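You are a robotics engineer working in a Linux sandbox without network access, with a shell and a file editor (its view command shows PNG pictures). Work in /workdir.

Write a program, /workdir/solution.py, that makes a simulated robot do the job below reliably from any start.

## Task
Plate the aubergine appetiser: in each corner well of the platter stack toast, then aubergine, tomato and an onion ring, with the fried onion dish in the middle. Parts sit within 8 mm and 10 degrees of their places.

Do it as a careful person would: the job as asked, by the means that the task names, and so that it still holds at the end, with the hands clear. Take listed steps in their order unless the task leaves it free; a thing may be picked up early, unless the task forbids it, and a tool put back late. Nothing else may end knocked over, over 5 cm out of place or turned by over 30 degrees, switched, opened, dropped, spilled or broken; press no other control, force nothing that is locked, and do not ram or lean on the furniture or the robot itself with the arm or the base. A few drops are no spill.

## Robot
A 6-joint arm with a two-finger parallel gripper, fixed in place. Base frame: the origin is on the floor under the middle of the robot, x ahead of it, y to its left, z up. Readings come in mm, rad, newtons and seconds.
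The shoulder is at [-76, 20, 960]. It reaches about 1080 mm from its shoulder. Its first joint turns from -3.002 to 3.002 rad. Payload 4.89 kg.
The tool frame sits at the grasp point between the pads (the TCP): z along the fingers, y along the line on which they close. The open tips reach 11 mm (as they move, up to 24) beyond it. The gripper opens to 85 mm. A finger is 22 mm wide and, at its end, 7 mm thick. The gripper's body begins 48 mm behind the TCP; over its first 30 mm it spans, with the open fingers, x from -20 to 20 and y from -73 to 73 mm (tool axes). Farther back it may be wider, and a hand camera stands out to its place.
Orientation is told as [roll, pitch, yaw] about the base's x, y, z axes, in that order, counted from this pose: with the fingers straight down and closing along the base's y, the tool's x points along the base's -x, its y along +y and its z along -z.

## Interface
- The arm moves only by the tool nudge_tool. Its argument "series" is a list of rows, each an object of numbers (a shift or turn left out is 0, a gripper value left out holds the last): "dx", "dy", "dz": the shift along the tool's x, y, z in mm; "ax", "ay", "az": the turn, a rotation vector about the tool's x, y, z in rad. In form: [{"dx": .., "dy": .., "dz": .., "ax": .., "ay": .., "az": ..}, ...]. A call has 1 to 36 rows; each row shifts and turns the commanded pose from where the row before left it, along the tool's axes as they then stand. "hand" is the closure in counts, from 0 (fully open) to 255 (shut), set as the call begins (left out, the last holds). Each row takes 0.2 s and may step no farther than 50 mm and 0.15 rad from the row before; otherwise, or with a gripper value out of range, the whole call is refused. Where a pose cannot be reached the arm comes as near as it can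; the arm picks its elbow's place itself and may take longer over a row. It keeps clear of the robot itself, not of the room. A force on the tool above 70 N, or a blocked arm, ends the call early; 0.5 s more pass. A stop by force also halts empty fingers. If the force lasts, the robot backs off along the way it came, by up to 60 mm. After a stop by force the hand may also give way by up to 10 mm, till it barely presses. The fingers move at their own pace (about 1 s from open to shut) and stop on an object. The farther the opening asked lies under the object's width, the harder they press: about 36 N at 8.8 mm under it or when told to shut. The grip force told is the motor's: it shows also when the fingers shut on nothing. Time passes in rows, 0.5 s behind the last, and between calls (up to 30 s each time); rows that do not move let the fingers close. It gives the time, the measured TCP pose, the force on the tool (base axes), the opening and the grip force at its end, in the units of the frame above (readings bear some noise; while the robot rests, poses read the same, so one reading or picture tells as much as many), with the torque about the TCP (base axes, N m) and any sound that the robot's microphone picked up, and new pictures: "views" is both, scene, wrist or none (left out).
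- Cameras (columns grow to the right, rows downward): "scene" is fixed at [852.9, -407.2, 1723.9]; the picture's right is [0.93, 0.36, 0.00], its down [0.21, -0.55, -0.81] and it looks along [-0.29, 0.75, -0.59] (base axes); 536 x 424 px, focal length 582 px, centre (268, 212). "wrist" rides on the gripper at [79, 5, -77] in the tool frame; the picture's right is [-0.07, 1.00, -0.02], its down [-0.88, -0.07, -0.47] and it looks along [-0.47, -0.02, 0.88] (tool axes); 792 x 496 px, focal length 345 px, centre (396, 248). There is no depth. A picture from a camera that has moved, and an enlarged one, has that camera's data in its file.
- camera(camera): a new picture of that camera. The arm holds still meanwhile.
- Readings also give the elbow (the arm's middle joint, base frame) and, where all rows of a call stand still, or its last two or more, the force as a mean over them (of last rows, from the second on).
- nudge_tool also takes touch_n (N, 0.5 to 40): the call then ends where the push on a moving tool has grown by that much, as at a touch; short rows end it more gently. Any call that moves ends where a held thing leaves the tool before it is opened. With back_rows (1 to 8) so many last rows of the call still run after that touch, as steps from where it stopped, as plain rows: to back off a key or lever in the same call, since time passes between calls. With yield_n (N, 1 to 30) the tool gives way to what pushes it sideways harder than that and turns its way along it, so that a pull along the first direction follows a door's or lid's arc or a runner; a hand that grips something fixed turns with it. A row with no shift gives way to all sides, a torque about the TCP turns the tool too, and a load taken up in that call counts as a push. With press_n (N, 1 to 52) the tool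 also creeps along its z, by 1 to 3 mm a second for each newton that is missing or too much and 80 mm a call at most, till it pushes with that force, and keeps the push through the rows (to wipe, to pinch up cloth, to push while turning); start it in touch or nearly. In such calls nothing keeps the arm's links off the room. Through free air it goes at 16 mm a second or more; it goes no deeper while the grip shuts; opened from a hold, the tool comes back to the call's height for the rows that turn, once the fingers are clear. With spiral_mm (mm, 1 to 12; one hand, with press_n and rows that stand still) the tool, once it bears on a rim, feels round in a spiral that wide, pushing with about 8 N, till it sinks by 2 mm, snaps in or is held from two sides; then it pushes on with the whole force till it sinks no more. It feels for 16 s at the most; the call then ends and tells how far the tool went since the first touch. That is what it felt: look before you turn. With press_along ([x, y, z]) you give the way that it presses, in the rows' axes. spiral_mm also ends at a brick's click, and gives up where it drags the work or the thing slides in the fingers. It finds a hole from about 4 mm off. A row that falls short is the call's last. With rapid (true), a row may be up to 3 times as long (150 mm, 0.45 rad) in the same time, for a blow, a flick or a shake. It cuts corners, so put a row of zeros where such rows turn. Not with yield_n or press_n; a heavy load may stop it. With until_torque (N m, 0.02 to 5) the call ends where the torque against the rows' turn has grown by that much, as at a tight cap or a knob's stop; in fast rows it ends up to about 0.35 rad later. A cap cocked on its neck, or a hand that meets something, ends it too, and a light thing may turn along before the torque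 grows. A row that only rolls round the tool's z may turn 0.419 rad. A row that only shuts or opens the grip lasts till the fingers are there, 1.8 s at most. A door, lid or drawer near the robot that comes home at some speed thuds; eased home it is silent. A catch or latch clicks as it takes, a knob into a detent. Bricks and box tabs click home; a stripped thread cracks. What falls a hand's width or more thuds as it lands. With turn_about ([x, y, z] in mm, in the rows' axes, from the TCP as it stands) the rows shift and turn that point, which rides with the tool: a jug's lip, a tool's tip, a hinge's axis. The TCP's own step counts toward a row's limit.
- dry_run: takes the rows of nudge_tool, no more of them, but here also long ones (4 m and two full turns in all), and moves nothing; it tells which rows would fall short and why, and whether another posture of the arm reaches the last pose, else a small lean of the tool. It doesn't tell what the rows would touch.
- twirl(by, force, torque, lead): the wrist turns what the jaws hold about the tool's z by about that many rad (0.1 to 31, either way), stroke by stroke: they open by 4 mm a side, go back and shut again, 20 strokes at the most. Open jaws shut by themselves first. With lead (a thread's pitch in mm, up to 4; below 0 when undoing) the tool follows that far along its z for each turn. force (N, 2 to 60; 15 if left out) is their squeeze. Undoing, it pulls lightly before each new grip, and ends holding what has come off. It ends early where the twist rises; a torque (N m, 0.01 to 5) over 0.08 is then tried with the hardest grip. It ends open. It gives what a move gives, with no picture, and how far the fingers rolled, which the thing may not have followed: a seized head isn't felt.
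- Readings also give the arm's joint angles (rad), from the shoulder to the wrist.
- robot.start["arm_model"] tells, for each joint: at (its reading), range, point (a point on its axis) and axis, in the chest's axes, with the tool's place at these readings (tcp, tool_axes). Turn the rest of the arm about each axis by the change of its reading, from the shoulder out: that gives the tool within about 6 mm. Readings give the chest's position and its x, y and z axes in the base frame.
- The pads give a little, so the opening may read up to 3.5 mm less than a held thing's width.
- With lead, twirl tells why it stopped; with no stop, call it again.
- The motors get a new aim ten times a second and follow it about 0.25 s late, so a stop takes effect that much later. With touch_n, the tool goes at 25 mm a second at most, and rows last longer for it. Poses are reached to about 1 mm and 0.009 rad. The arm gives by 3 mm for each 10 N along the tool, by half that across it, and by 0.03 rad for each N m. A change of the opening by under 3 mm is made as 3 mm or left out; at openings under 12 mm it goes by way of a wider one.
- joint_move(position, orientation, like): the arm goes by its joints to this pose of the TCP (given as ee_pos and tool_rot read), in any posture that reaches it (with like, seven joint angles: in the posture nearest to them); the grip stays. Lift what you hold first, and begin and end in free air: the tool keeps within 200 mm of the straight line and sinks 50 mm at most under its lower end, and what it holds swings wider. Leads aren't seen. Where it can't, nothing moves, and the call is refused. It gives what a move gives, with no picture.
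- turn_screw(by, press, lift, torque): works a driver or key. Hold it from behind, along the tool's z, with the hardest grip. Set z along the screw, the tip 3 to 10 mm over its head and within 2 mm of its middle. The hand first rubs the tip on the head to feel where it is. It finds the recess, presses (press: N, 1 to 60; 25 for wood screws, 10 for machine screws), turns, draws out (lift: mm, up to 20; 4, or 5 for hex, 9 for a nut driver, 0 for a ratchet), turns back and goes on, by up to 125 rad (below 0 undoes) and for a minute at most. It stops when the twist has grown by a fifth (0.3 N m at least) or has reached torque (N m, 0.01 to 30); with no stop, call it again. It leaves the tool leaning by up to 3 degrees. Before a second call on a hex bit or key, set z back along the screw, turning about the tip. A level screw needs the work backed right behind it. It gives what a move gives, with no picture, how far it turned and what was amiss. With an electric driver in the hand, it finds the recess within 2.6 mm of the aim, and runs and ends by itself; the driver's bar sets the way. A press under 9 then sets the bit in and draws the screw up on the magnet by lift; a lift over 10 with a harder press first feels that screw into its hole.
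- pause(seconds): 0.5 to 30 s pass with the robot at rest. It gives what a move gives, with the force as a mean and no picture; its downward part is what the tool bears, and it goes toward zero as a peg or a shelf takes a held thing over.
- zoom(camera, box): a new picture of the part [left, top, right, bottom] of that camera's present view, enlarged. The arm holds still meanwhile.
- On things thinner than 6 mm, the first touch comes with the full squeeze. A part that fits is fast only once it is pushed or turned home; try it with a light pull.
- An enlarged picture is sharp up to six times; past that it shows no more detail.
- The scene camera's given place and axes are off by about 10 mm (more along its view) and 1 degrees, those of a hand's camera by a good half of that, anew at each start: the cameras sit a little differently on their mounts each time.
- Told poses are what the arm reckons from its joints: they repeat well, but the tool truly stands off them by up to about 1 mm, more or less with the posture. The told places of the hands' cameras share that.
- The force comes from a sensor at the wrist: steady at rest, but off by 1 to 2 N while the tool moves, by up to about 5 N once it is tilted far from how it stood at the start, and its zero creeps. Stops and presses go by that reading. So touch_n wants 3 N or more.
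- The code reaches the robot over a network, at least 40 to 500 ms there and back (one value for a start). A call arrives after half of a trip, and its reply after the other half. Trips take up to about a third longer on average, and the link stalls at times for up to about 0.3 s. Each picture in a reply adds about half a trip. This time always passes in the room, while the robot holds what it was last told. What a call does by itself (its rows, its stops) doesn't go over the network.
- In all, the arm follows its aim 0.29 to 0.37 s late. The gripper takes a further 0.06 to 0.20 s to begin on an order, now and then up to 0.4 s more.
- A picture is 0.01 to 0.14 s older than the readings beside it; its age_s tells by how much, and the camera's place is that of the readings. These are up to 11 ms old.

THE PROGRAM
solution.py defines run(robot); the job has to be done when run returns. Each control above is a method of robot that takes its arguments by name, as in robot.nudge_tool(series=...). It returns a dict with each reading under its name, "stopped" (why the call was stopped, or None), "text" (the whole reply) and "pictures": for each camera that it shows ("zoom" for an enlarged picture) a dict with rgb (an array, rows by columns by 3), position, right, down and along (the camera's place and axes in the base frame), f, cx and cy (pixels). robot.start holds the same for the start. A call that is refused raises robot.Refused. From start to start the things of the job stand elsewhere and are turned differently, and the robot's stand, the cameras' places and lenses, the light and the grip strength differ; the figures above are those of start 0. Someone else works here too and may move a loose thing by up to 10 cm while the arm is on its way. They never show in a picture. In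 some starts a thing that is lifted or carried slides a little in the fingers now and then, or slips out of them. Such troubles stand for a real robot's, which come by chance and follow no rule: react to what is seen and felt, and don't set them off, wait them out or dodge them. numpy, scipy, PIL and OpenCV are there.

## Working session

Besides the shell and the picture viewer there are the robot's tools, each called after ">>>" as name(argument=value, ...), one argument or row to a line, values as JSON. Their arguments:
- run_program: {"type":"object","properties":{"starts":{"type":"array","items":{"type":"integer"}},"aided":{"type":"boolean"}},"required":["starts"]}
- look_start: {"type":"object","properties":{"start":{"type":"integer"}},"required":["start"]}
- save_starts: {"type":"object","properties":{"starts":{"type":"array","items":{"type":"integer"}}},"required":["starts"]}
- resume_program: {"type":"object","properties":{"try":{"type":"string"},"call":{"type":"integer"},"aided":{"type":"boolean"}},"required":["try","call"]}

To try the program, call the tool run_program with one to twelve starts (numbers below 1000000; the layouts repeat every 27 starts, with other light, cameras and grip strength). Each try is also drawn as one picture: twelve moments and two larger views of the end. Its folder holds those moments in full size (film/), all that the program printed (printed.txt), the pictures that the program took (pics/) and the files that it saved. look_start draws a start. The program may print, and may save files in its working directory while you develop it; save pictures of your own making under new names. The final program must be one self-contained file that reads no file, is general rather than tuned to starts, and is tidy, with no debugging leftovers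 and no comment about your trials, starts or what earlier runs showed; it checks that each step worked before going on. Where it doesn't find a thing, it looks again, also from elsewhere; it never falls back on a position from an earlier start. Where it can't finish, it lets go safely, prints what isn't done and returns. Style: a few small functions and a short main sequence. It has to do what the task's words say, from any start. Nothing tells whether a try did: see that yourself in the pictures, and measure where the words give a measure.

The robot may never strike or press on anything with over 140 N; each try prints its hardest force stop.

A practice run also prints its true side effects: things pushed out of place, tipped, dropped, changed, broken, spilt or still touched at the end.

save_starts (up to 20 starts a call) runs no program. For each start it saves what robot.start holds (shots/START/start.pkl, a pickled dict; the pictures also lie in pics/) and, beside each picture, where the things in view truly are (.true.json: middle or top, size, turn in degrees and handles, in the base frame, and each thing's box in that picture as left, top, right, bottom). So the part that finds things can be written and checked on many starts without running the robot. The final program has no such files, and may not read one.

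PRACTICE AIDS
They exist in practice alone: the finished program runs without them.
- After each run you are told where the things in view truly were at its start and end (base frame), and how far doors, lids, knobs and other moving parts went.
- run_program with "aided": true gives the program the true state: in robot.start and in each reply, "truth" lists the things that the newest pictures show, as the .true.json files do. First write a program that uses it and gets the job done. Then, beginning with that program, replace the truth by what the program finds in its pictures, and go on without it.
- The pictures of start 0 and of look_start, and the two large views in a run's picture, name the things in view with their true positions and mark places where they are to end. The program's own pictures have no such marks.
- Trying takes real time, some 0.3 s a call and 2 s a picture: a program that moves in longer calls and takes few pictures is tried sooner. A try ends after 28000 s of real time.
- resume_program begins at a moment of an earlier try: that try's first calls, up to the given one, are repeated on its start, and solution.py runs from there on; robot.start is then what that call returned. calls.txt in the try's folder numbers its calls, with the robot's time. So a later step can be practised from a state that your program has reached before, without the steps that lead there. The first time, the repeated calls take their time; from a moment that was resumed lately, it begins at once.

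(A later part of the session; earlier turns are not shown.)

```bash
cd /workdir && ls && wc -l src/*.py && cat build.sh && cat src/a_head.py src/b_vision.py
```

```text
build.sh
collect.py
ed.py
ev.sh
explib.py
expsum.py
mont.py
off.py
pics
runs
shots
solution.py
src
src_008
start0
summ.py
t1.py
t2.py
tcal.py
tcol.py
tpart.py
tprof.py
  129 src/a_head.py
  253 src/b_vision.py
  201 src/c_arm.py
  339 src/d_job.py
   34 src/x_exp.py
   61 src/z_dev.py
 1017 total
#!/bin/sh
cd /workdir; cat src/a_head.py src/b_vision.py src/c_arm.py src/d_job.py > solution.py
[ "$1" = final ] || cat src/z_dev.py >> solution.py
python3 -c "import solution"
"""Plate the aubergine appetiser.

The platter's white line calibrates the hand camera and gives the wells and the scale of the food.
Each part is measured from three sides, taken by its edge and set down level, layer by layer.
Lengths are in mm and angles in rad, in the base frame unless said otherwise.
"""
from contextlib import suppress
from dataclasses import dataclass, replace
from functools import cached_property
from itertools import product

import cv2
import numpy as np
from scipy import ndimage
from scipy.optimize import least_squares
from scipy.spatial.transform import Rotation

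X, Y, Z = np.eye(3)
FINGERS_DOWN = np.diag([-1.0, 1.0, -1.0])
CAMERA = np.array([79.0, 5.0, -77.0])   # in the tool frame
OPEN = 85.0
STILL = [{"dz": 0.0}]
FINGER_HULL = np.array([(side * x, y, z) for side in (1, -1)    # from the middle of a pad's tip
                        for x, y, z in ((13, -1, 2), (13, 9, 2), (13, -2, -45), (15, 28, -40), (21, 45, -70), (21, -8, -70))])
CRUISE = 100.0                          # height of the TCP over the platter on the way
PIVOT = np.array([60.0, 0.0, 960.0])    # the first joint's axis at shoulder height
HAND_LENGTH, WRIST_LINK, WRIST_ASIDE, MAX_STRETCH = 242.0, 100.0, 134.0, 810.0
WORKTOP = 870.0                         # usual kitchen height; it only aims the first look

# The platter at scale 1: half its side, half its white line, corner well offset, well depth, height.
EDGE, LINE, WELL, WELL_DEPTH, PLATTER_HEIGHT = 98.0, 94.0, 60.0, 6.0, 14.0


@dataclass(frozen=True)
class Kind:
    """A sort of part at scale 1.

    Its outline is told for the side away from the camera and the side toward it, each as radius, depth
    under the top, and the mix of red, green and blue that falls off there on the way outward.
    """
    name: str
    radius: float
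    height: float
    bite: float    # how far the fingertips reach down its side
    pinch: float   # how far under its width the fingers shut at first
    far: tuple
    near: tuple


TOAST = Kind("toast", 27.0, 14.0, 9.5, 3.6, (26.3, 0, 1, 0, -1), (25.7, 0, -0.4, 1.2, 0))
AUBERGINE = Kind("aubergine", 25.0, 12.0, 9.5, 3.6, (23.75, 0, 1, 0, -1), (23.75, 0, 1, 0, -1))
TOMATO = Kind("tomato", 22.5, 10.0, 8.0, 4.2, (21.9, 0, 1, -1, 0), (21.8, 8.8, 1, -1, 0))
RING = Kind("onion ring", 18.0, 9.0, 7.0, 0.0, (17.8, 0.7, 0, 1, 0), (12.45, 0.7, 0, -1, 0))
DISH = Kind("fried onion dish", 24.5, 32.0, 14.0, 4.0, (24.6, 0, 1, -1.2, 0.2), (22.4, 0, -1, 2, -1))
LAYERS = (TOAST, AUBERGINE, TOMATO, RING)


@dataclass(eq=False)
class Part:
    """A round part, told by the middle of its top face and that face's normal."""
    kind: Kind
    scale: float
    top: np.ndarray
    normal: np.ndarray
    support: float = 0.0   # share of its outline that the pictures confirm

    @property
    def radius(self):
        return self.kind.radius * self.scale

    @property
    def height(self):
        return self.kind.height * self.scale


class Setback(Exception):
    """A step did not work; it may be tried again."""


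class Unfinished(Exception):
    """The job cannot go on."""


# ---------------------------------------------------------------- geometry

def turn(vector):
    return Rotation.from_rotvec(vector).as_matrix()


def length(v):
    return np.linalg.norm(v, axis=-1)


def apart(a, b):
    """Distance seen from above."""
    return length((a - b)[..., :2])


def tilt_to(normal):
    """The rotation vector that takes the vertical to this direction."""
    axis = np.cross(Z, normal)
    return axis * np.arctan2(length(axis), normal[2]) / max(length(axis), 1e-9)


def circle(count):
    angles = np.arange(count) * 2 * np.pi / count
    return np.outer(np.cos(angles), X) + np.outer(np.sin(angles), Y)


def grid(centre, span, step):
    ticks = np.arange(-span, span + step / 2, step)
    return centre + ticks[None, :, None] * X + ticks[:, None, None] * Y


def tip_reach(opening):
    """How far the fingertips stand beyond the TCP; they swing forward as they close."""
    return 0.945 * np.sqrt(57.15 ** 2 - (opening / 2 - 4.9) ** 2) - 29.7


def fingertips(position, axes, opening):
    """Points on the ends of both fingers."""
    sides = opening / 2 * np.array([1, -1, 1, -1]) + [0, 0, 7, -7]
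    return position + np.array(list(product((-11, 0, 11), sides, [tip_reach(opening)]))) @ axes.T


def counts(opening):
    return int(np.clip(round(255 * (1 - opening / OPEN)), 0, 255))


# ---------------------------------------------------------------- pictures

class View:
    """A picture with its corrected camera. Colours are relative to white; what is hidden is NaN."""

    def __init__(self, picture, mount=np.zeros(6), white=180.0):
        axes = np.column_stack([picture[key] for key in ("right", "down", "along")])
        self.eye = picture["position"] + axes @ mount[:3]
        self.axes = axes @ turn(mount[3:])
        self.f = picture["f"]
        self.centre = np.array([picture["cx"], picture["cy"]]) - 0.5
        self.picture, self.white, self.hidden = picture, white, []

    @cached_property
    def colour(self):
        colour = (self.picture["rgb"] / self.white).astype(np.float32)
        for points in self.hidden:
            cv2.fillConvexPoly(colour, cv2.convexHull(self.pixels(points).astype(np.int32)), (np.nan,) * 3)
        return colour

    def pixels(self, points):
        local = (points - self.eye) @ self.axes
        return self.centre + self.f * local[..., :2] / np.maximum(local[..., 2:], 10.0)

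    def on_plane(self, pixels, z):
        rays = np.column_stack([(pixels - self.centre) / self.f, np.ones(len(pixels))]) @ self.axes.T
        return self.eye + rays * (z - self.eye[2]) / rays[:, 2:]

    def sample(self, points):
        """The colours at a 2-D array of points."""
        return cv2.remap(self.colour, self.pixels(points).astype(np.float32), None, cv2.INTER_LINEAR,
                         borderValue=(np.nan,) * 3)


def peaks(score, least, spacing):
    """Indices of the local maxima of a score map, best first."""
    found = np.argwhere((score == ndimage.maximum_filter(score, spacing)) & (score > least))
    return sorted(map(tuple, found), key=lambda at: -score[at])


def contrast(image, inner, outer):
    """Mean under one mask minus mean under another, everywhere in the image."""
    kernel = inner / inner.sum() - outer / outer.sum()
    return cv2.filter2D(np.nan_to_num(image), -1, kernel, borderType=cv2.BORDER_CONSTANT)


# ---------------------------------------------------------------- finding the platter
# A platter pose is the array [x, y, z of its top, yaw, scale].

def blue_squares(view, around, span, scales):
    """Rough poses of what looks like the platter, best first."""
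    points = grid(around, span, 3.0)
    red, green, blue = np.moveaxis(cv2.GaussianBlur(view.sample(points), (3, 3), 0), -1, 0)
    blueness = np.clip(((blue - red) / (blue + red + 0.1) - 0.1) / 0.15, 0, 1)
    shapes = [(yaw, scale) for yaw in np.radians(np.arange(0, 90, 3)) for scale in scales]
    scores = []
    for yaw, scale in shapes:
        out = np.abs(grid(np.zeros(3), 180, 3.0) @ turn(Z * yaw)).max(-1) - EDGE * scale
        scores.append(contrast(blueness, (out > -45) & (out < -3), (out > 0) & (out < 18)))
    best = np.argmax(scores, 0)
    return [np.r_[points[at], shapes[best[at]]] for at in peaks(np.max(scores, 0), 0.25, 41)]


def line_pixels(view, platter, window):
    """Pixels on the middle of the white line, looked for within a window of where it should be."""
    half = LINE * platter[4]
    across = half + np.arange(-window - 3, window + 3.1, 0.25)
    strip = across[None, :, None] * X + np.linspace(-0.94, 0.94, 50)[:, None, None] * half * Y
    points = np.vstack([platter[:3] + strip @ turn(Z * (platter[3] + k * np.pi / 2)).T for k in range(4)])
    light = ndimage.gaussian_filter1d(np.log(view.sample(points) @ [1, 1, 0] + 0.1), 2, axis=1)
    seen = np.isfinite(light).all(1)
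    points, light = points[seen, 11:-11], light[seen]
    middle = light[:, 11:-11]
    ridge = middle - np.maximum(light[:, :-22], light[:, 22:])
    peak = ridge.argmax(1)[:, None]
    weight = np.maximum(middle - np.take_along_axis(middle - 0.6 * ridge, peak, 1), 0)
    weight = weight * (np.abs(np.arange(middle.shape[1]) - peak) <= 10) + 1e-9
    found = (points * weight[..., None]).sum(1) / weight.sum(1)[:, None]
    return view.pixels(found[ridge.max(1) > 0.12])


def line_misfit(view, pixels, platter):
    local = (view.on_plane(pixels, platter[2]) - platter[:3]) @ turn(Z * platter[3])
    return np.abs(local).max(1) - LINE * platter[4]


def fit_platter(view, platter, free=(0, 1, 3)):
    """Refine the free entries of a platter pose on its white line; also give the pixels that agree."""
    change = np.diag([1, 1, 1, 0.01, 0.01])[list(free)]
    for window in (12, 5, 2):
        pixels = line_pixels(view, platter, window)
        if len(pixels) < 20:
            return platter, pixels[:0]
        fit = least_squares(lambda step: line_misfit(view, pixels, platter + step @ change),
                            np.zeros(len(free)), loss="cauchy", f_scale=window / 5)
        platter = platter + fit.x @ change
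    pixels = pixels[np.abs(fit.fun) < 1.0]
    sides = np.abs((view.on_plane(pixels, platter[2]) - platter[:3]) @ turn(Z * platter[3])).argmax(1)
    return platter, pixels if np.bincount(sides, minlength=2).min() >= 7 else pixels[:0]


def fit_mount(sightings, platter):
    """The platter pose and the camera's shift and turn on its bracket that explain all sightings of the line."""
    spread = np.array([12, 12, 20, 0.025, 0.025, 0.025])

    def misfit(x):
        lines = [line_misfit(View(view.picture, x[5:]), pixels, x[:5]) for view, pixels in sightings]
        return np.concatenate(lines + [x[5:] / spread])

    fit = least_squares(misfit, np.r_[platter, np.zeros(6)], loss="soft_l1", f_scale=0.4, x_scale="jac")
    worst = max(np.abs(line_misfit(View(view.picture, fit.x[5:]), px, fit.x[:5])).mean() for view, px in sightings)
    return fit.x[:5], fit.x[5:], worst


# ---------------------------------------------------------------- finding the parts

def outline_offsets(view, part, window):
    """How far the edges in a view lie off the part's outline, how sharp they are, and how they go with its pose."""
    outward = circle(48) @ turn(tilt_to(part.normal)).T
    near = outward @ (view.eye - part.top) > part.radius
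    outline = np.where(near[:, None], part.kind.near, part.kind.far)
    rim = part.scale * (outline[:, :1] * outward - outline[:, 1:2] * part.normal)
    steps = np.arange(-window - 1, window + 1.1, 0.2)
    colours = view.sample(part.top + rim[:, None] + steps[:, None] * outward[:, None])
    shade = (colours * outline[:, None, 2:]).sum(-1)
    fall = -5 * ndimage.gaussian_filter1d(shade, 2.5, axis=1, order=1, mode="nearest")[:, 5:-5]
    seen = np.isfinite(fall).all(1)
    best = np.nan_to_num(fall * (1 - 0.5 * (steps[5:-5] / window) ** 2)).argmax(1)
    rays = part.top + rim - view.eye
    shift = outward - np.outer((outward * rays).sum(1) / (rays @ part.normal), part.normal)
    return np.column_stack([steps[5 + best], fall[np.arange(48), best], shift, np.cross(rim, shift)])[seen]


def fit_part(views, part, stiffness=0.02):
    """Shift and tilt a part until its outline lies on the edges in all views."""
    spring = stiffness * np.diag([1, 1, 1, 400, 400, 400])
    moved = np.zeros(6)
    for window in (9, 7, 5, 3, 2, 2):
        rows = np.vstack([outline_offsets(view, part, window) for view in views])
        offset, trust, slope = rows[:, 0], np.clip(rows[:, 1] / 0.04, 0, 1) ** 2, rows[:, 2:]
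        step = np.zeros(6)
        for slack in window * np.array([1, 0.5, 0.25, 0.2]):
            weighted = slope.T * trust / (1 + ((offset - slope @ step) / slack) ** 2)
            step = np.linalg.solve(weighted @ slope + window * spring, weighted @ offset - window * spring @ moved)
        moved += step
        part = replace(part, top=part.top + step[:3], normal=turn(step[3:]) @ part.normal)
    rows = [outline_offsets(view, part, 3) for view in views]
    shares = sorted(((np.abs(r[:, 0]) < 0.7) & (r[:, 1] > 0.015)).sum() / max(len(r), 32) for r in rows)
    return replace(part, support=np.mean(shares[-2:]))


def tint(views, part, share):
    """Redness and yellowness of the top face at this share of its radius, in the view with the least glare."""
    points = part.top + share * part.radius * circle(48) @ turn(tilt_to(part.normal)).T
    colours = [view.sample(points[None])[0] for view in views]
    tints = [-np.diff(np.log(np.nanmedian(c, 0) + 0.02)) for c in colours if np.isfinite(c).mean() > 0.5]
    return max(tints, key=sum, default=(np.nan, np.nan))


def colours_match(views, part):
    """Whether the top face has the colours of its kind."""
    red, yellow = tint(views, part, 0.85 if part.kind is RING else 0.7)
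    if part.kind is RING:
        return abs(red) < 0.12 and 0 < yellow < 0.25
    if part.kind is TOMATO:
        return red > 0.5 and red > 0.7 * yellow
    rim_red, rim_yellow = tint(views, part, 0.96 if part.kind is DISH else 0.92)
    return 0.04 < red < yellow and yellow > 0.2 and (rim_red > rim_yellow) == (part.kind is DISH)


def round_spots(view, around, span):
    """Points of a level plane where a view shows a warm disc or a pale ring, with the kinds they may be."""
    points = grid(around, span, 1.5)
    red, green, blue = np.moveaxis(np.log(cv2.GaussianBlur(view.sample(points), (3, 3), 0) + 0.05), -1, 0)
    radius = length(grid(np.zeros(3), 42, 1.5))
    warm = np.clip((red - green + 0.35 * (green - blue) - 0.07) / 0.12, 0, 1)
    discs = cv2.GaussianBlur(contrast(warm, radius < 23, (radius > 29) & (radius < 40)), (0, 0), 2)

    def shifted(offset):
        return np.roll(green, np.round(offset[:2] / 1.5).astype(int), (0, 1))

    walls = [shifted(15 * way) - np.maximum(shifted(8 * way), shifted(22 * way)) for way in circle(16)]
    rings = cv2.GaussianBlur(np.clip(np.nan_to_num(walls) / 0.15, -1, 1).mean(0), (0, 0), 1)
    return ([(points[at], (TOAST, AUBERGINE, TOMATO, DISH)) for at in peaks(discs, 0.35, 15)]
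            + [(points[at], (RING,)) for at in peaks(rings, 0.35, 15)])


def find_parts(views, platter, around, span, expected=()):
    """The parts near a point; fits begin at the expected parts and at all round spots."""
    fits = []

    def attempt(guess):
        seeing = [view for view in views if np.isfinite(view.sample(guess.top[None, None])).all()]
        if len(seeing) > 1:
            part = fit_part(seeing, guess)
            foot = part.top[2] - part.height - platter[2]
            if part.support > 0.55 and part.normal[2] > 0.6 and -20 < foot < 60 and colours_match(seeing, part):
                fits.append(part)

    for guess in expected:
        attempt(guess)
    for view in views:
        for spot, kinds in round_spots(view, np.r_[around[:2], platter[2] + 8], span + 40):
            pixel = view.pixels(spot[None])
            if not any(p.support > 0.9 and apart(view.on_plane(pixel, p.top[2])[0], p.top) < 8 for p in fits):
                for kind, level in product(kinds, (-3, 6, 22)):
                    attempt(Part(kind, platter[4], view.on_plane(pixel, platter[2] + level)[0], Z))
    return uppermost(fits)


def uppermost(fits):
    """Of fits that claim the same spot keep the clearest, or a clear one that lies on top of it."""
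    def lies_on(upper, lower):
        return upper.support > 0.75 and (upper.top - lower.top) @ lower.normal > 0.7 * upper.height

    parts = []
    for part in sorted(fits, key=lambda p: -p.support):
        rivals = [other for other in parts if apart(part.top, other.top) < 0.5 * (part.radius + other.radius)]
        if all(lies_on(part, other) for other in rivals):
            parts = [other for other in parts if other not in rivals] + [part]
    return parts


def edge_points(views, around, span):
    """Points in space on the edges that all views agree on, found by sweeping a level plane upward."""
    levels = np.arange(-22, 90, 1.5)
    plane = grid(around, span, 1.0)
    agreement, contrasts = [], []
    for level in levels:
        images = [np.log(view.sample(plane + level * Z) + 0.1) for view in views]
        images = [cv2.GaussianBlur(image, (5, 5), 0.9) - cv2.GaussianBlur(image, (11, 11), 2.5) for image in images]
        slopes = np.concatenate(np.gradient(images, axis=(1, 2)), -1)
        common, spread = (slopes.mean(0) ** 2).sum(-1), slopes.var(0).sum(-1)
        agreement.append(cv2.GaussianBlur(common, (7, 7), 2) / (cv2.GaussianBlur(spread, (7, 7), 2) + 1e-5))
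        contrasts.append(common - 0.4 * cv2.dilate(np.nan_to_num(common), np.ones((7, 7))))
    agreement = np.nan_to_num(agreement)
    best = agreement.argmax(0)
    sharp = np.take_along_axis(np.array(contrasts), best[None], 0)[0] > 1e-4
    return (plane + levels[best][..., None] * Z)[sharp & (agreement.max(0) > 4.5)]


def rim_points(part):
    """Points on a part's side and top."""
    rim = part.radius * circle(72) @ turn(tilt_to(part.normal)).T
    return part.top + np.vstack([rim * 0.6, rim] + [rim - part.normal * part.height * d for d in (0.3, 0.6)])


def without(points, part):
    """The points that do not belong to this part."""
    local = (points - part.top) @ turn(tilt_to(part.normal))
    return points[length(local[:, :2]) > part.radius + 3]
```

```bash
cd /workdir && cat src/c_arm.py
```

```text
# ---------------------------------------------------------------- the arm

def attitude(yaw, lean=0.0):
    """Tool axes for a turn about the vertical and a lean about the closing line that raises the camera."""
    return turn(Z * yaw) @ FINGERS_DOWN @ turn(Y * lean)


def posture(position, axes):
    """For a tool pose: the stretch from shoulder to wrist, the first joint, and the tool's yaw against it."""
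    wrist = position - HAND_LENGTH * axes[:, 2] - PIVOT
    out = np.sqrt(max(wrist[:2] @ wrist[:2] - WRIST_ASIDE ** 2, 1.0))
    swing = np.arctan2(wrist[1], wrist[0]) - np.arctan2(WRIST_ASIDE, out)
    link = np.cross(turn(-Z * swing) @ axes[:, 2], Y)
    upright = turn(-Z * swing) @ turn(-tilt_to(-axes[:, 2])) @ axes @ FINGERS_DOWN
    stretch = length([out, 0, wrist[2]] - WRIST_LINK * link / length(link))
    return stretch, swing, np.arctan2(upright[1, 0], upright[0, 0])


def within_reach(position, axes):
    """The position, drawn toward the robot as far as the arm's length demands."""
    while posture(position, axes)[0] > MAX_STRETCH:
        position = position - 0.002 * (position - PIVOT) * [1, 1, 0]
    return position


def bearing(point):
    return np.arctan2(*(point - PIVOT)[1::-1])


def path_rows(start, goal, step):
    """Rows that ease the tool from one pose to another, turning it the way that the last joint allows."""
    ends = [np.r_[p, tilt_to(-axes[:, 2]), sum(posture(p, axes)[1:])] for p, axes in (start, goal)]
    change = ends[1] - ends[0]
    count = int(np.ceil(max(length(change[:3]) / step, length(change[3:]) / 0.12, 0.1)))
    shares = np.cumsum([0.5] + [1] * (count - 1) + [0.5]) / count
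    rows, (position, axes) = [], start
    for state in ends[0] + shares[:, None] * change:
        new_axes = turn(state[3:6]) @ attitude(state[6])
        row = np.r_[(state[:3] - position) @ axes, Rotation.from_matrix(axes.T @ new_axes).as_rotvec()]
        rows.append(dict(zip(("dx", "dy", "dz", "ax", "ay", "az"), row.tolist())))
        position, axes = state[:3], new_axes
    return rows


class Hand:
    """The robot's tool and the camera on it."""

    def __init__(self, robot):
        self.robot, self.reading = robot, robot.start
        self.mount, self.white = np.zeros(6), 180.0

    @property
    def position(self):
        return np.array(self.reading["ee_pos"])

    @property
    def axes(self):
        return Rotation.from_euler("xyz", self.reading["tool_rot"]).as_matrix() @ FINGERS_DOWN

    @property
    def opening(self):
        return self.reading["grip_width"]

    @property
    def holding(self):
        return self.reading["grip_force"] > 0.6

    def send(self, rows, **options):
        """Run rows; tell why they were stopped, if they were."""
        for first in range(0, len(rows), 36):
            self.reading = self.robot.nudge_tool(series=rows[first:first + 36], **options)
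            if self.reading["stopped"]:
                break
        return self.reading["stopped"]

    def move(self, position, axes, step=45, **options):
        goal = within_reach(position, axes), axes
        stopped = self.send(path_rows((self.position, self.axes), goal, step) + STILL, **options)
        if stopped:
            raise Setback(stopped)

    def feel_to(self, position, axes):
        """Go slowly to a pose, or up to a touch; tell how far short of it the tool is."""
        self.send(path_rows((self.position, self.axes), (position, axes), 2.0), touch_n=3)
        return length(position - self.position)

    def rise_to(self, z):
        if self.position[2] < z - 3:
            self.move(np.r_[self.position[:2], z], self.axes, step=20)

    def open_to(self, width):
        self.send(STILL * 2, hand=counts(width))

    def squeeze(self, part):
        """Shut on a part, one count farther each time until it is felt; tell whether it is held.

        The jaws make no small steps, so they back off in between. A ring would crack under a deeper grip.
        """
        first = counts(2 * part.radius - part.kind.pinch)
        for closure in range(first, first + 15):
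            if self.send(STILL, hand=closure):
                self.send(STILL, hand=closure)
            if self.holding:
                return True
            self.send(STILL, hand=counts(2 * part.radius + 4))
        return False

    def to_tool(self, part):
        return replace(part, top=(part.top - self.position) @ self.axes * [1, 0, 1], normal=part.normal @ self.axes)

    def to_base(self, held):
        return replace(held, top=self.position + self.axes @ held.top, normal=self.axes @ held.normal)

    def look(self, position, axes, step=45):
        """Go to a pose and take a picture, with the fingers masked."""
        self.move(position, axes, step, views="wrist")
        view = View(self.reading["pictures"]["wrist"], self.mount, self.white)
        finger = FINGER_HULL + [0, self.opening / 2, tip_reach(self.opening)]
        view.hidden = [self.position + (finger * [1, side, 1]) @ self.axes.T for side in (1, -1)]
        return view

    def look_from(self, eye, target):
        """Look at a point with the camera on the far side of the hand, where it reaches farthest."""
        outward = (target - eye) @ turn(Z * bearing(eye))[:, 0]
        lean = np.clip(0.34 + np.arctan2(outward, (eye - target)[2]), 0.3, 0.85)
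        for lean in np.linspace(lean, 0.85, 8):
            axes = attitude(bearing(eye) - 2.85, lean)
            if posture(eye - axes @ CAMERA, axes)[0] < MAX_STRETCH - 10:
                break
        return self.look(eye - axes @ CAMERA, axes)

    def look_around(self, target, height):
        """Three views of a point, from the corners of a triangle."""
        corners = np.array([[-0.42, -0.28, 1], [-0.02, 0, 1], [-0.42, 0.28, 1]])
        eyes = target + height * corners @ turn(Z * bearing(target)).T
        if apart(eyes[2], self.position) < apart(eyes[0], self.position):
            eyes = eyes[::-1]
        return [self.look_from(eye, target) for eye in eyes]


# ---------------------------------------------------------------- choosing poses

def crowding(position, axes, width, opening, obstacles):
    """How badly the hand, shutting from an opening onto a width, would crowd these points."""
    x, y, z = ((obstacles - position) @ axes).T
    behind = tip_reach(width) - z
    beside = np.abs(x) - np.interp(behind, [25, 40, 90, 100], [11, 20, 20, 42])
    outside = np.abs(y) - opening / 2 - np.interp(behind, [12, 70], [7, 40])
    inside = np.where(behind < 55, width / 2 - np.abs(y), -np.inf)
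    across = np.maximum(outside, inside)
    gap = np.where(np.minimum(beside, across) > 0, np.hypot(beside, across), np.maximum(beside, across))
    gap = np.minimum(gap + 12 * np.maximum(-behind, 0), length(obstacles - position - axes @ CAMERA) - 25)
    return np.interp(gap, [-1, 2, 12], [1, 0.15, 0]).sum()


def awkwardness(position, axes):
    """A cost for poses at the end of the arm's length or of its last joint's range."""
    stretch, _, twist = posture(position, axes)
    return max(stretch - MAX_STRETCH + 20, 0) * 0.3 + 1e4 * (stretch > MAX_STRETCH - 3 or abs(twist) > 2.92)


def plan_grasp(part, obstacles, worktop):
    """The position, axes and opening in which the hand takes a part with the most room to spare."""
    width, plans = 2 * part.radius, []
    for yaw, lean in product(np.radians(np.arange(0, 360, 7.5)), np.arange(0, 0.91, 0.1)):
        axes = turn(tilt_to(part.normal)) @ attitude(yaw, lean)
        corner = np.array([-11.0, 0, tip_reach(width - 3)])   # the pads' lowest corner
        inset = min(11.0, 2.0 / max(np.sin(lean), 0.01))
        lowest = part.top - part.normal * (part.kind.bite * part.scale - inset * np.sin(lean))
        position = lowest - axes @ (corner + inset * X)
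        cost = awkwardness(position, axes) + 25 * lean ** 2 + 4 * lean + 0.3 * abs(posture(position, axes)[2] + 1.4)
        if cost > 1e3 or (axes @ CAMERA)[2] < 55:
            continue
        tips = fingertips(position, axes, width)
        for gap, lift in product((5.0, 3.0), (0, 2, 4)):
            raised = position + lift * part.normal
            sunk = max(worktop + 1 - lift - tips[:, 2].min(), 0)
            extra = crowding(raised, axes, width, width + 2 * gap, obstacles) + 3 * (5 - gap) + 3 * lift ** 2 + 30 * sunk
            plans.append((cost + extra, raised, axes, width + 2 * gap))
    if not plans:
        raise Setback(f"the {part.kind.name} is out of reach")
    return min(plans, key=lambda plan: plan[0])[1:]


def level_pose(held, axes, top):
    """The pose nearest to these axes that holds a part, given in the tool frame, level with its top at a point."""
    axes = turn(-tilt_to(axes @ held.normal)) @ axes
    return top - axes @ held.top, axes


def plan_set_down(held, axes, top, obstacles):
    """Tool axes for setting a held part down with room to spare and little turning."""
    twist = posture(top, axes)[2]

    def cost(pose):
        width = 2 * held.radius
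        return awkwardness(*pose) + crowding(*pose, width, width + 10, obstacles) + abs(posture(*pose)[2] - 0.9 * twist)

    return min((level_pose(held, turn(Z * yaw) @ axes, top) for yaw in np.arange(0, 6.2, 0.2)), key=cost)[1]
```

```bash
cd /workdir && cat src/d_job.py src/z_dev.py; cat ev.sh
```

```text
# ---------------------------------------------------------------- taking stock

def sight_platter(view, around, span, scales, free):
    """The platter's pose and line pixels in a view that shows most of it, or None."""
    for rough in blue_squares(view, around, span, scales)[:3]:
        platter, pixels = fit_platter(view, rough, free)
        if len(pixels) > 70:
            return platter, pixels
    return None


def aim(hand, target, twist, lean, distance):
    """Look at a point from a distance, with the tool turned and leaning as told."""
    axes = attitude(bearing(target) + twist, lean)
    return hand.look(target - axes @ (CAMERA + distance * turn(-0.3 * Y) @ Z), axes)


def find_platter(hand):
    """A first platter pose: try what the scene camera suggests, then look all round the robot."""
    scene = View(hand.robot.camera(camera="scene")["pictures"]["scene"])
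    foot = np.r_[PIVOT[:2], WORKTOP]
    hints = [pose[:3] for pose in blue_squares(scene, foot, 1100, [1.0]) if 450 < apart(pose[:3], foot) < 1000]
    sweep = [foot + 700 * turn(Z * (bearing(hand.position) + by)) @ X for by in (0, 0.6, 1.2, 0.3, -0.6, -1.2)]
    for spot in hints[:3] + sweep:
        found = sight_platter(aim(hand, spot, -0.2, 0, 380), spot, 450, [0.9, 0.97, 1.04, 1.11], (0, 1, 3, 4))
        if found:
            return found[0]
    raise Unfinished("the platter was not found")


def calibrate(hand):
    """Measure the platter, the camera's seat on its bracket and its white, from views all round the platter."""
    for _ in range(3):
        platter, sightings = find_platter(hand), []
        for twist, lean in ((2.4, 0.6), (1.2, -0.35), (-0.2, 0.45), (-0.2, -0.4), (-1.6, 0.5), (-2.7, -0.2),
                            (-2.8, 0.8)):
            view = aim(hand, platter[:3], twist, lean, 250 - 40 * lean)
            found = sight_platter(view, platter[:3], 280, platter[4] + np.array([-0.05, 0, 0.05]), (0, 1, 3, 4))
            if found:
                platter = found[0]
                sightings.append((view, found[1]))
        if len(sightings) >= 6:
            platter, mount, misfit = fit_mount(sightings, platter)
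            if misfit < 0.7:
                line = [view.picture["rgb"][tuple(np.round(px).astype(int).T[::-1])] for view, px in sightings]
                hand.mount, hand.white = mount, np.median(np.vstack(line), 0)
                return platter
    raise Unfinished("the views of the platter do not agree")


def track_platter(view, platter):
    """The platter's pose in a view from well above, wherever it has been shifted to, or None."""
    found = sight_platter(view, platter[:3], 330, [platter[4]], (0, 1, 3))
    if not found:
        return None
    moved = found[0]
    moved[3] -= np.round((moved[3] - platter[3]) / (np.pi / 2)) * np.pi / 2
    return moved


def confirm_platter(view, platter, tracked):
    """The platter's pose if a close view shows it unmoved, else None. Just after tracking, one side is enough."""
    refined, pixels = fit_platter(view, platter)
    if len(pixels) and apart(refined[:3], platter[:3]) < 3:
        return refined
    return platter if tracked and len(line_pixels(view, platter, 1.5)) >= 20 else None


def places(platter):
    """Where all parts belong, in the order of plating: four layers of four, then the dish."""
    scale, axes = platter[4], turn(Z * platter[3])
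    corners = WELL * np.array([[1, 1, 0], [-1, 1, 0], [-1, -1, 0], [1, -1, 0]])
    tops = np.cumsum([kind.height for kind in LAYERS]) - WELL_DEPTH
    layout = [(kind, corner + top * Z) for kind, top in zip(LAYERS, tops) for corner in corners]
    layout.append((DISH, (DISH.height - WELL_DEPTH) * Z))
    return [Part(kind, scale, platter[:3] + scale * axes @ top, Z) for kind, top in layout]


def seated(part, place):
    """Whether a part sits in a place, inside the 8 mm and 10 degrees allowed; a well's rim must not prop it up."""
    return (part.kind is place.kind and apart(part.top, place.top) < 5 and abs(part.top[2] - place.top[2]) < 3.5
            and length(tilt_to(part.normal)) < (0.09 if part.kind in (TOAST, DISH) else 0.16))


def on_platter(part, platter):
    return np.abs((part.top - platter[:3]) @ turn(Z * platter[3]))[:2].max() < EDGE * platter[4] + 5


def beneath(place, others, within):
    """Whether one of the other parts lies in this place or over it."""
    return any(apart(place.top, other.top) < within and place.top[2] < other.top[2] + 1 for other in others)


class Plating:
    """What is known about the platter and the food, and the steps of the job."""

    def __init__(self, hand):
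        self.hand = hand
        self.platter = None
        self.held = None         # the part in the fingers, in the tool frame
        self.filled = set()      # indices of the places that hold their part
        self.strays = []         # parts that lie on the platter but in no place
        self.obstacles = None    # points on and round the platter
        self.stock = []          # parts beside the platter
        self.vacated = []        # where parts lay level before they were taken
        self.bumps = []          # where the fingertips met something unseen

    def above(self, height):
        return self.platter[2] + height

    def locate_platter(self):
        """Find the platter anew; give views of it."""
        for height in (285, 285, 340, 285, 400, 285):
            views = self.hand.look_around(self.platter[:3], height)
            poses = [pose for view in views if (pose := track_platter(view, self.platter)) is not None]
            steady = len(poses) > 1 and all(apart(pose[:3], poses[-1][:3]) < 2.5 for pose in poses)
            centred = poses and apart(poses[-1][:3], self.platter[:3]) < 25
            if poses:
                self.platter = np.mean(poses, 0) if steady else poses[-1]
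            if steady and centred:
                return views
        raise Unfinished("the platter is lost from sight")

    def contents(self, views, goals):
        """The uppermost parts on the platter, with a closer look wherever they are not as expected."""
        parts = [p for p in find_parts(views, self.platter, self.platter[:3], 130, goals) if on_platter(p, self.platter)]
        filled = [goals[index] for index in sorted(self.filled)]
        tops = [goal for k, goal in enumerate(filled) if not beneath(goal, filled[k + 1:], 1)]
        doubts = [goal.top for goal in tops if not any(seated(part, goal) for part in parts)]
        doubts += [part.top for part in parts if not any(seated(part, goal) for goal in tops)]
        while doubts:
            spot = doubts[0]
            close = find_parts(self.hand.look_around(spot, 210), self.platter, spot, 40, goals + parts)
            parts = [p for p in parts if apart(p.top, spot) > 45] + [p for p in close if apart(p.top, spot) < 55]
            parts = [p for p in uppermost(parts) if on_platter(p, self.platter)]
            doubts = [doubt for doubt in doubts if apart(doubt, spot) > 35]
        return parts

    def inspect(self):
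        """See what lies on the platter; give the indices of the places that are still empty."""
        views = self.locate_platter()
        goals = places(self.platter)
        parts = self.contents(views, goals)
        self.strays = [part for part in parts if not any(seated(part, goal) for goal in goals)]
        shown = [goal for goal in goals if any(seated(part, goal) for part in parts)]
        covers = [replace(stray, top=stray.top - Z * (stray.height - 3)) for stray in self.strays]
        self.filled = {index for index, goal in enumerate(goals)
                       if beneath(goal, shown, 1) or index in self.filled and beneath(goal, covers, 45)}
        self.obstacles = np.vstack([edge_points(views, self.platter[:3], 170)] + [rim_points(p) for p in parts])
        return [index for index in range(len(goals)) if index not in self.filled]

    def survey(self, kind):
        """Look along the worktop on both sides of the platter, from other places again while a kind is missing."""
        quarters = np.round((bearing(self.platter[:3]) - self.platter[3]) / (np.pi / 2))
        across, along, _ = turn(Z * (self.platter[3] + quarters * np.pi / 2)).T
        for back, height, end in ((-90, 320, 420), (-170, 290, -480), (-10, 360, 540)):
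            feet = [self.platter[:3] + along * way + across * back for way in np.linspace(-end, end, 8)]
            views = [self.hand.look_from(foot + height * Z, foot + 70 * across) for foot in feet]
            parts = find_parts(views, self.platter, self.platter[:3], abs(end) + 180)
            self.stock = [part for part in parts if not on_platter(part, self.platter)]
            if any(part.kind is kind for part in self.stock):
                return
        raise Unfinished(f"no further {kind.name} was found")

    def choose(self, kind):
        """A stray of this kind, or else the clearest and nearest one in stock, which is struck off the list."""
        for stray in self.strays:
            if stray.kind is kind:
                return stray
        if not any(part.kind is kind for part in self.stock):
            self.survey(kind)
        part = min((part for part in self.stock if part.kind is kind),
                   key=lambda part: (part.support < 0.75, apart(part.top, self.platter[:3])))
        self.stock.remove(part)
        return part

    def restock(self, part):
        if not on_platter(part, self.platter):
            self.stock.append(part)

    def measure(self, guess):
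        """Look closely at where a part was last seen; give it and the points of what stands round it."""
        settled = [places(self.platter)[index] for index in self.filled]
        for _ in range(3):
            centre = np.r_[guess.top[:2], self.platter[2]]
            views = self.hand.look_around(centre + 8 * Z, 220)
            parts = find_parts(views, self.platter, centre, 120, [guess])
            loose = [p for p in parts if p.kind is guess.kind
                     and not any(p.kind is place.kind and length(p.top - place.top) < 6 for place in settled)]
            if not loose:
                break
            guess = min(loose, key=lambda part: length(part.top - guess.top))
            if apart(guess.top, centre) < 25:
                rims = [rim_points(part) for part in parts if part is not guess]
                return guess, np.vstack([without(edge_points(views, centre, 100), guess)] + rims + self.bumps)
        raise Setback(f"the {guess.kind.name} is not where it was seen")

    def grasp(self, part, obstacles):
        """Shut the fingers on a part's edge, having checked from just above that it still lies there."""
        hand = self.hand
        position, axes, opening = plan_grasp(part, obstacles, self.above(-PLATTER_HEIGHT * part.scale))
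        hover = position + (part.kind.bite + 12) * part.normal
        hand.move(np.r_[hover[:2], self.above(CRUISE)], axes, hand=counts(opening))
        again = fit_part([hand.look(hover, axes, step=25)], part, stiffness=1.0)
        if again.support < 0.4 or length(again.top - part.top) > 3.5:
            raise Setback(f"the {part.kind.name} has moved")
        hand.move(hover - 7 * part.normal, axes)
        if hand.feel_to(position, axes) > 2.5:
            self.bumps.append(fingertips(hand.position, axes, opening).repeat(10, 0))
            raise Setback(f"a finger met something beside the {part.kind.name}")
        if not hand.squeeze(part):
            raise Setback(f"the fingers missed the {part.kind.name}")

    def pick(self, guess):
        """Measure a part, take it and lift it."""
        part, obstacles = self.measure(guess)
        try:
            self.grasp(part, obstacles)
        except Setback:
            self.restock(part)
            raise
        if part.normal[2] > 0.995 and not on_platter(part, self.platter):
            self.vacated.append(part)
        self.held = self.hand.to_tool(part)
        self.hand.move(self.hand.position + 20 * part.normal, self.hand.axes, step=8)

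    def still_held(self, view):
        """Note how the part sits in the fingers now; tell whether it is seen or felt there."""
        seen = fit_part([view], self.hand.to_base(self.held), stiffness=0.3)
        if seen.support > 0.4:
            self.held = self.hand.to_tool(seen)
        return seen.support > 0.4 or self.hand.holding

    def carry(self, goal, obstacles):
        """Bring the held part level over a goal; give the view from there."""
        hand = self.hand
        axes = plan_set_down(self.held, hand.axes, goal.top, without(obstacles, goal))
        position, axes = level_pose(self.held, axes, goal.top + 25 * Z)
        hand.rise_to(self.above(CRUISE))
        hand.move(np.r_[position[:2], self.above(CRUISE)], axes, step=35)
        view = hand.look(position, axes, step=20)
        if not self.still_held(view):
            raise Setback(f"the {self.held.kind.name} slipped out of the fingers")
        return view

    def set_down(self, goal):
        """Lower the held part onto a goal and let go."""
        hand = self.hand
        position, axes = level_pose(self.held, hand.axes, goal.top + 0.5 * Z)
        floor = max(goal.top[2] - goal.height, self.above(0) if on_platter(goal, self.platter) else -np.inf)
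        position[2] += max(floor + 1 - fingertips(position, axes, hand.opening)[:, 2].min(), 0)
        hand.move(position + 8 * Z, axes, step=8)
        hand.feel_to(position, axes)
        self.let_go()

    def let_go(self):
        """Open the fingers a little, lift the hand clear, then open them fully."""
        hand = self.hand
        if self.held or hand.holding:
            hand.open_to(hand.opening + 12)
        self.held = None
        hand.move(hand.position + 20 * Z, hand.axes, step=10)
        hand.rise_to(self.above(CRUISE))
        hand.open_to(OPEN)

    def place(self, index):
        """Put the held part in a place on the platter, following the platter if it has been shifted."""
        hand = self.hand
        for tracked in (False, True, True, True):
            view = self.carry(places(self.platter)[index], self.obstacles)
            platter = confirm_platter(view, self.platter, tracked)
            if platter is not None:
                self.set_down(places(platter)[index])
                return self.filled.add(index)
            hand.rise_to(self.above(CRUISE))
            view = hand.look(self.platter[:3] - hand.axes @ (CAMERA + 270 * turn(-0.25 * Y) @ Z), hand.axes, step=30)
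            platter = track_platter(view, self.platter)
            if platter is not None:
                self.obstacles = self.obstacles + platter[:3] - self.platter[:3]
                self.platter = platter
        raise Setback("the platter's line is not to be seen")

    def put_aside(self):
        """Lay the held part where another one lay before."""
        free = [spot for spot in self.vacated if apart(spot.top, self.platter[:3]) > 1.5 * EDGE
                and all(apart(spot.top, part.top) > self.held.radius + part.radius + 5 for part in self.stock)]
        if not free:
            raise Setback(f"there is no free spot for the {self.held.kind.name}")
        spot = min(free, key=lambda spot: apart(spot.top, self.platter[:3]))
        goal = replace(self.held, top=spot.top + (self.held.height - spot.height) * Z, normal=Z, support=1.0)
        self.carry(goal, np.vstack([rim_points(part) for part in self.stock + [goal]]))
        self.set_down(goal)
        self.stock.append(goal)

    def fill(self, index):
        """Fill a place, or clear away a part that lies in the way there."""
        goal = places(self.platter)[index]
        in_the_way = [stray for stray in self.strays if apart(stray.top, goal.top) < stray.radius + goal.radius + 5]
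        part = max(in_the_way, key=lambda stray: stray.top[2]) if in_the_way else self.choose(goal.kind)
        self.pick(part)
        if part.kind is goal.kind and len(in_the_way) < 2:
            self.place(index)
        else:
            self.put_aside()

    def free_hand(self):
        """After a trouble: lay down what is still held, note where a lost part fell, and lift the hand clear."""
        hand = self.hand
        with suppress(Setback):
            if self.held and self.still_held(hand.look(hand.position + 15 * Z, hand.axes, step=8)):
                return self.put_aside()
        if self.held and hand.holding:
            hand.feel_to(np.r_[hand.position[:2], self.above(0)], hand.axes)
        if self.held:
            self.restock(replace(hand.to_base(self.held), support=1.0))
        with suppress(Setback):
            self.let_go()


def run(robot):
    job = Plating(Hand(robot))
    names = [kind.name for kind in LAYERS for _ in range(4)] + [DISH.name]
    try:
        job.platter = calibrate(job.hand)
        for _ in range(3 * len(names)):
            try:
                empty = job.inspect()
                if not empty:
                    return print("The appetiser is plated.")
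                job.fill(empty[0])
            except Setback as setback:
                print(f"Trying again: {setback}")
                job.free_hand()
        raise Unfinished("too many tries")
    except (Setback, Unfinished, robot.Refused) as trouble:
        missing = [name for index, name in enumerate(names) if index not in job.filled]
        print(f"Not finished: {trouble}. Not in place: {', '.join(missing)}.")
        if job.platter is not None:
            job.free_hand()


# ---- dev only
import pickle as _pk, time as _time, traceback as _tb
np.set_printoptions(precision=1, suppress=True, linewidth=200)
_LOG = []; _EV = []
def _say(*a):
    _EV.append(f"[{len(_LOG)}|p{sum(len(r[2].get('pictures', {})) for r in _LOG)}] " + ' '.join(map(str, a)))
def _ps(p): return f"{p.kind.name[:5]} {p.top} t{np.degrees(length(tilt_to(p.normal * np.sign(p.normal[2])))):.0f} s{p.support:.2f}"
class _Rec:
    def __init__(s, robot): s.r = robot; s.start = robot.start; s.Refused = robot.Refused
    def __getattr__(s, n):
        def f(**k):
            r = getattr(s.r, n)(**k); q = dict(r); q.pop('truth', None)
            q['pictures'] = {c: {a: b for a, b in p.items() if a != 'rgb'} for c, p in (r.get('pictures') or {}).items()}
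            _LOG.append((n, k, q))
            if r.get('stopped'): _say('STOPPED', r['stopped'][:90], r.get('force'))
            return r
        return f
def _wrap(obj, name, fn):
    g = globals() if obj is None else None
    old = g[name] if g else getattr(obj, name)
    def new(*a, **k):
        out = old(*a, **k); fn(out, *a, **k); return out
    if g: g[name] = new
    else: setattr(obj, name, new)
_ST = {}
_wrap(None, 'fit_mount', lambda o, *a: _say('CAL', o[0][:3], np.degrees(o[0][3]).round(1), o[0][4].round(3), o[1][:3], np.degrees(o[1][3:]), round(o[2], 2)))
_wrap(Plating, 'contents', lambda o, *a: _ST.update(parts=o))
def _fp(o, v, pl, ar, span, *a):
    if span == 130: _ST['far'] = o
    if span == 40: _say('CLOSE', ar, 'far', [_ps(p) for p in _ST['far'] if apart(p.top, ar) < 55], 'near', [_ps(p) for p in o if apart(p.top, ar) < 55])
_wrap(None, 'find_parts', _fp)
_wrap(None, 'confirm_platter', lambda o, v, p, t: _say('CONFIRM', t, None if o is None else (o - p)[:2]))
def _insp(o, s):
    G = places(s.platter); on = _ST['parts']
    d = [(min((g for g in G if g.kind is p.kind), key=lambda g: apart(g.top, p.top)), p) for p in on if p not in s.strays]
    _say('INSPECT', s.platter[:2], len(s.filled), 'strays', [_ps(p) for p in s.strays], ' '.join(f"{p.kind.name[:3]}:{apart(g.top, p.top):.1f}/{p.top[2] - g.top[2]:.1f}/{np.degrees(length(tilt_to(p.normal))):.0f}/{p.support:.2f}" for g, p in d))
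_wrap(Plating, 'inspect', _insp)
_wrap(Plating, 'survey', lambda o, s, k: _say('SURVEY', len(s.stock), '; '.join(_ps(p) for p in s.stock)))
_wrap(Plating, 'measure', lambda o, s, g: _say('MEASURE', _ps(o[0]), 'shift', o[0].top - g.top, len(o[1])))
_wrap(None, 'plan_grasp', lambda o, p, ob, w: _say('GRASP lean', round(float(np.arccos(np.clip(-o[1][:, 2] @ p.normal, -1, 1))), 2), 'gap', round(o[2] / 2 - p.radius, 1), 'post', np.array(posture(o[0], o[1])), 'bite', round(float(((p.top - fingertips(o[0], o[1], 2 * p.radius - 3)) @ p.normal).max()), 1), 'crowd', round(crowding(o[0], o[1], 2 * p.radius, o[2], ob), 1)))
_wrap(Hand, 'squeeze', lambda o, s, w: _say('SQUEEZE', w.kind.name[:5], round(2 * w.radius, 1), s.opening, s.reading['grip_force'], s.reading['force']))
_wrap(Hand, 'feel_to', lambda o, s, p, a: _say('FEEL', s.position - p, s.reading['force'], s.reading['grip_force']))
def _one(o, views, p, stiffness=None):
    if stiffness: h = _ST['hand']; _say('ONEVIEW', stiffness, (o.top - p.top) @ h.axes, np.degrees((o.normal - p.normal) @ h.axes), round(o.support, 2), 'F', h.reading['grip_force'])
_wrap(None, 'fit_part', _one)
_wrap(Hand, '__init__', lambda o, s, r: _ST.update(hand=s))
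_print = print
def print(*a):
    _say('PRINT', *a); _print(*a); _ST['n'] = _ST.get('n', 0) + 1
    if _ST['n'] == 8 and 'Trying' in a[0]: raise Unfinished('dev limit')
_run = run
def run(robot):
    t = _time.process_time()
    try: _run(_Rec(robot))
    except Exception: _say(_tb.format_exc()); raise
    finally:
        _say('CPU', round(_time.process_time() - t))
        if type(robot).__name__ != 'Replay':
            _pk.dump(({k: v for k, v in robot.start.items() if k != 'pictures'}, _LOG), open('log.pkl', 'wb')); open('events.txt', 'w').write('\n'.join(_EV) + '\n')
#!/bin/sh
# brief digest of runs
for d in runs/$1*; do echo "== $d"; grep -e CAL -e PRINT -e CLOSE -e STOPPED -e Error -e CPU -e "strays \['" $d/events.txt | sed 's/; the commanded.*\[/ [/' | cut -c1-${2:-210}; echo "reconfirm $(grep -c 'CONFIRM.*None' $d/events.txt); surveys $(grep SURVEY $d/events.txt | awk '{printf $3" "}')"; grep INSPECT $d/events.txt | tail -1; done
```

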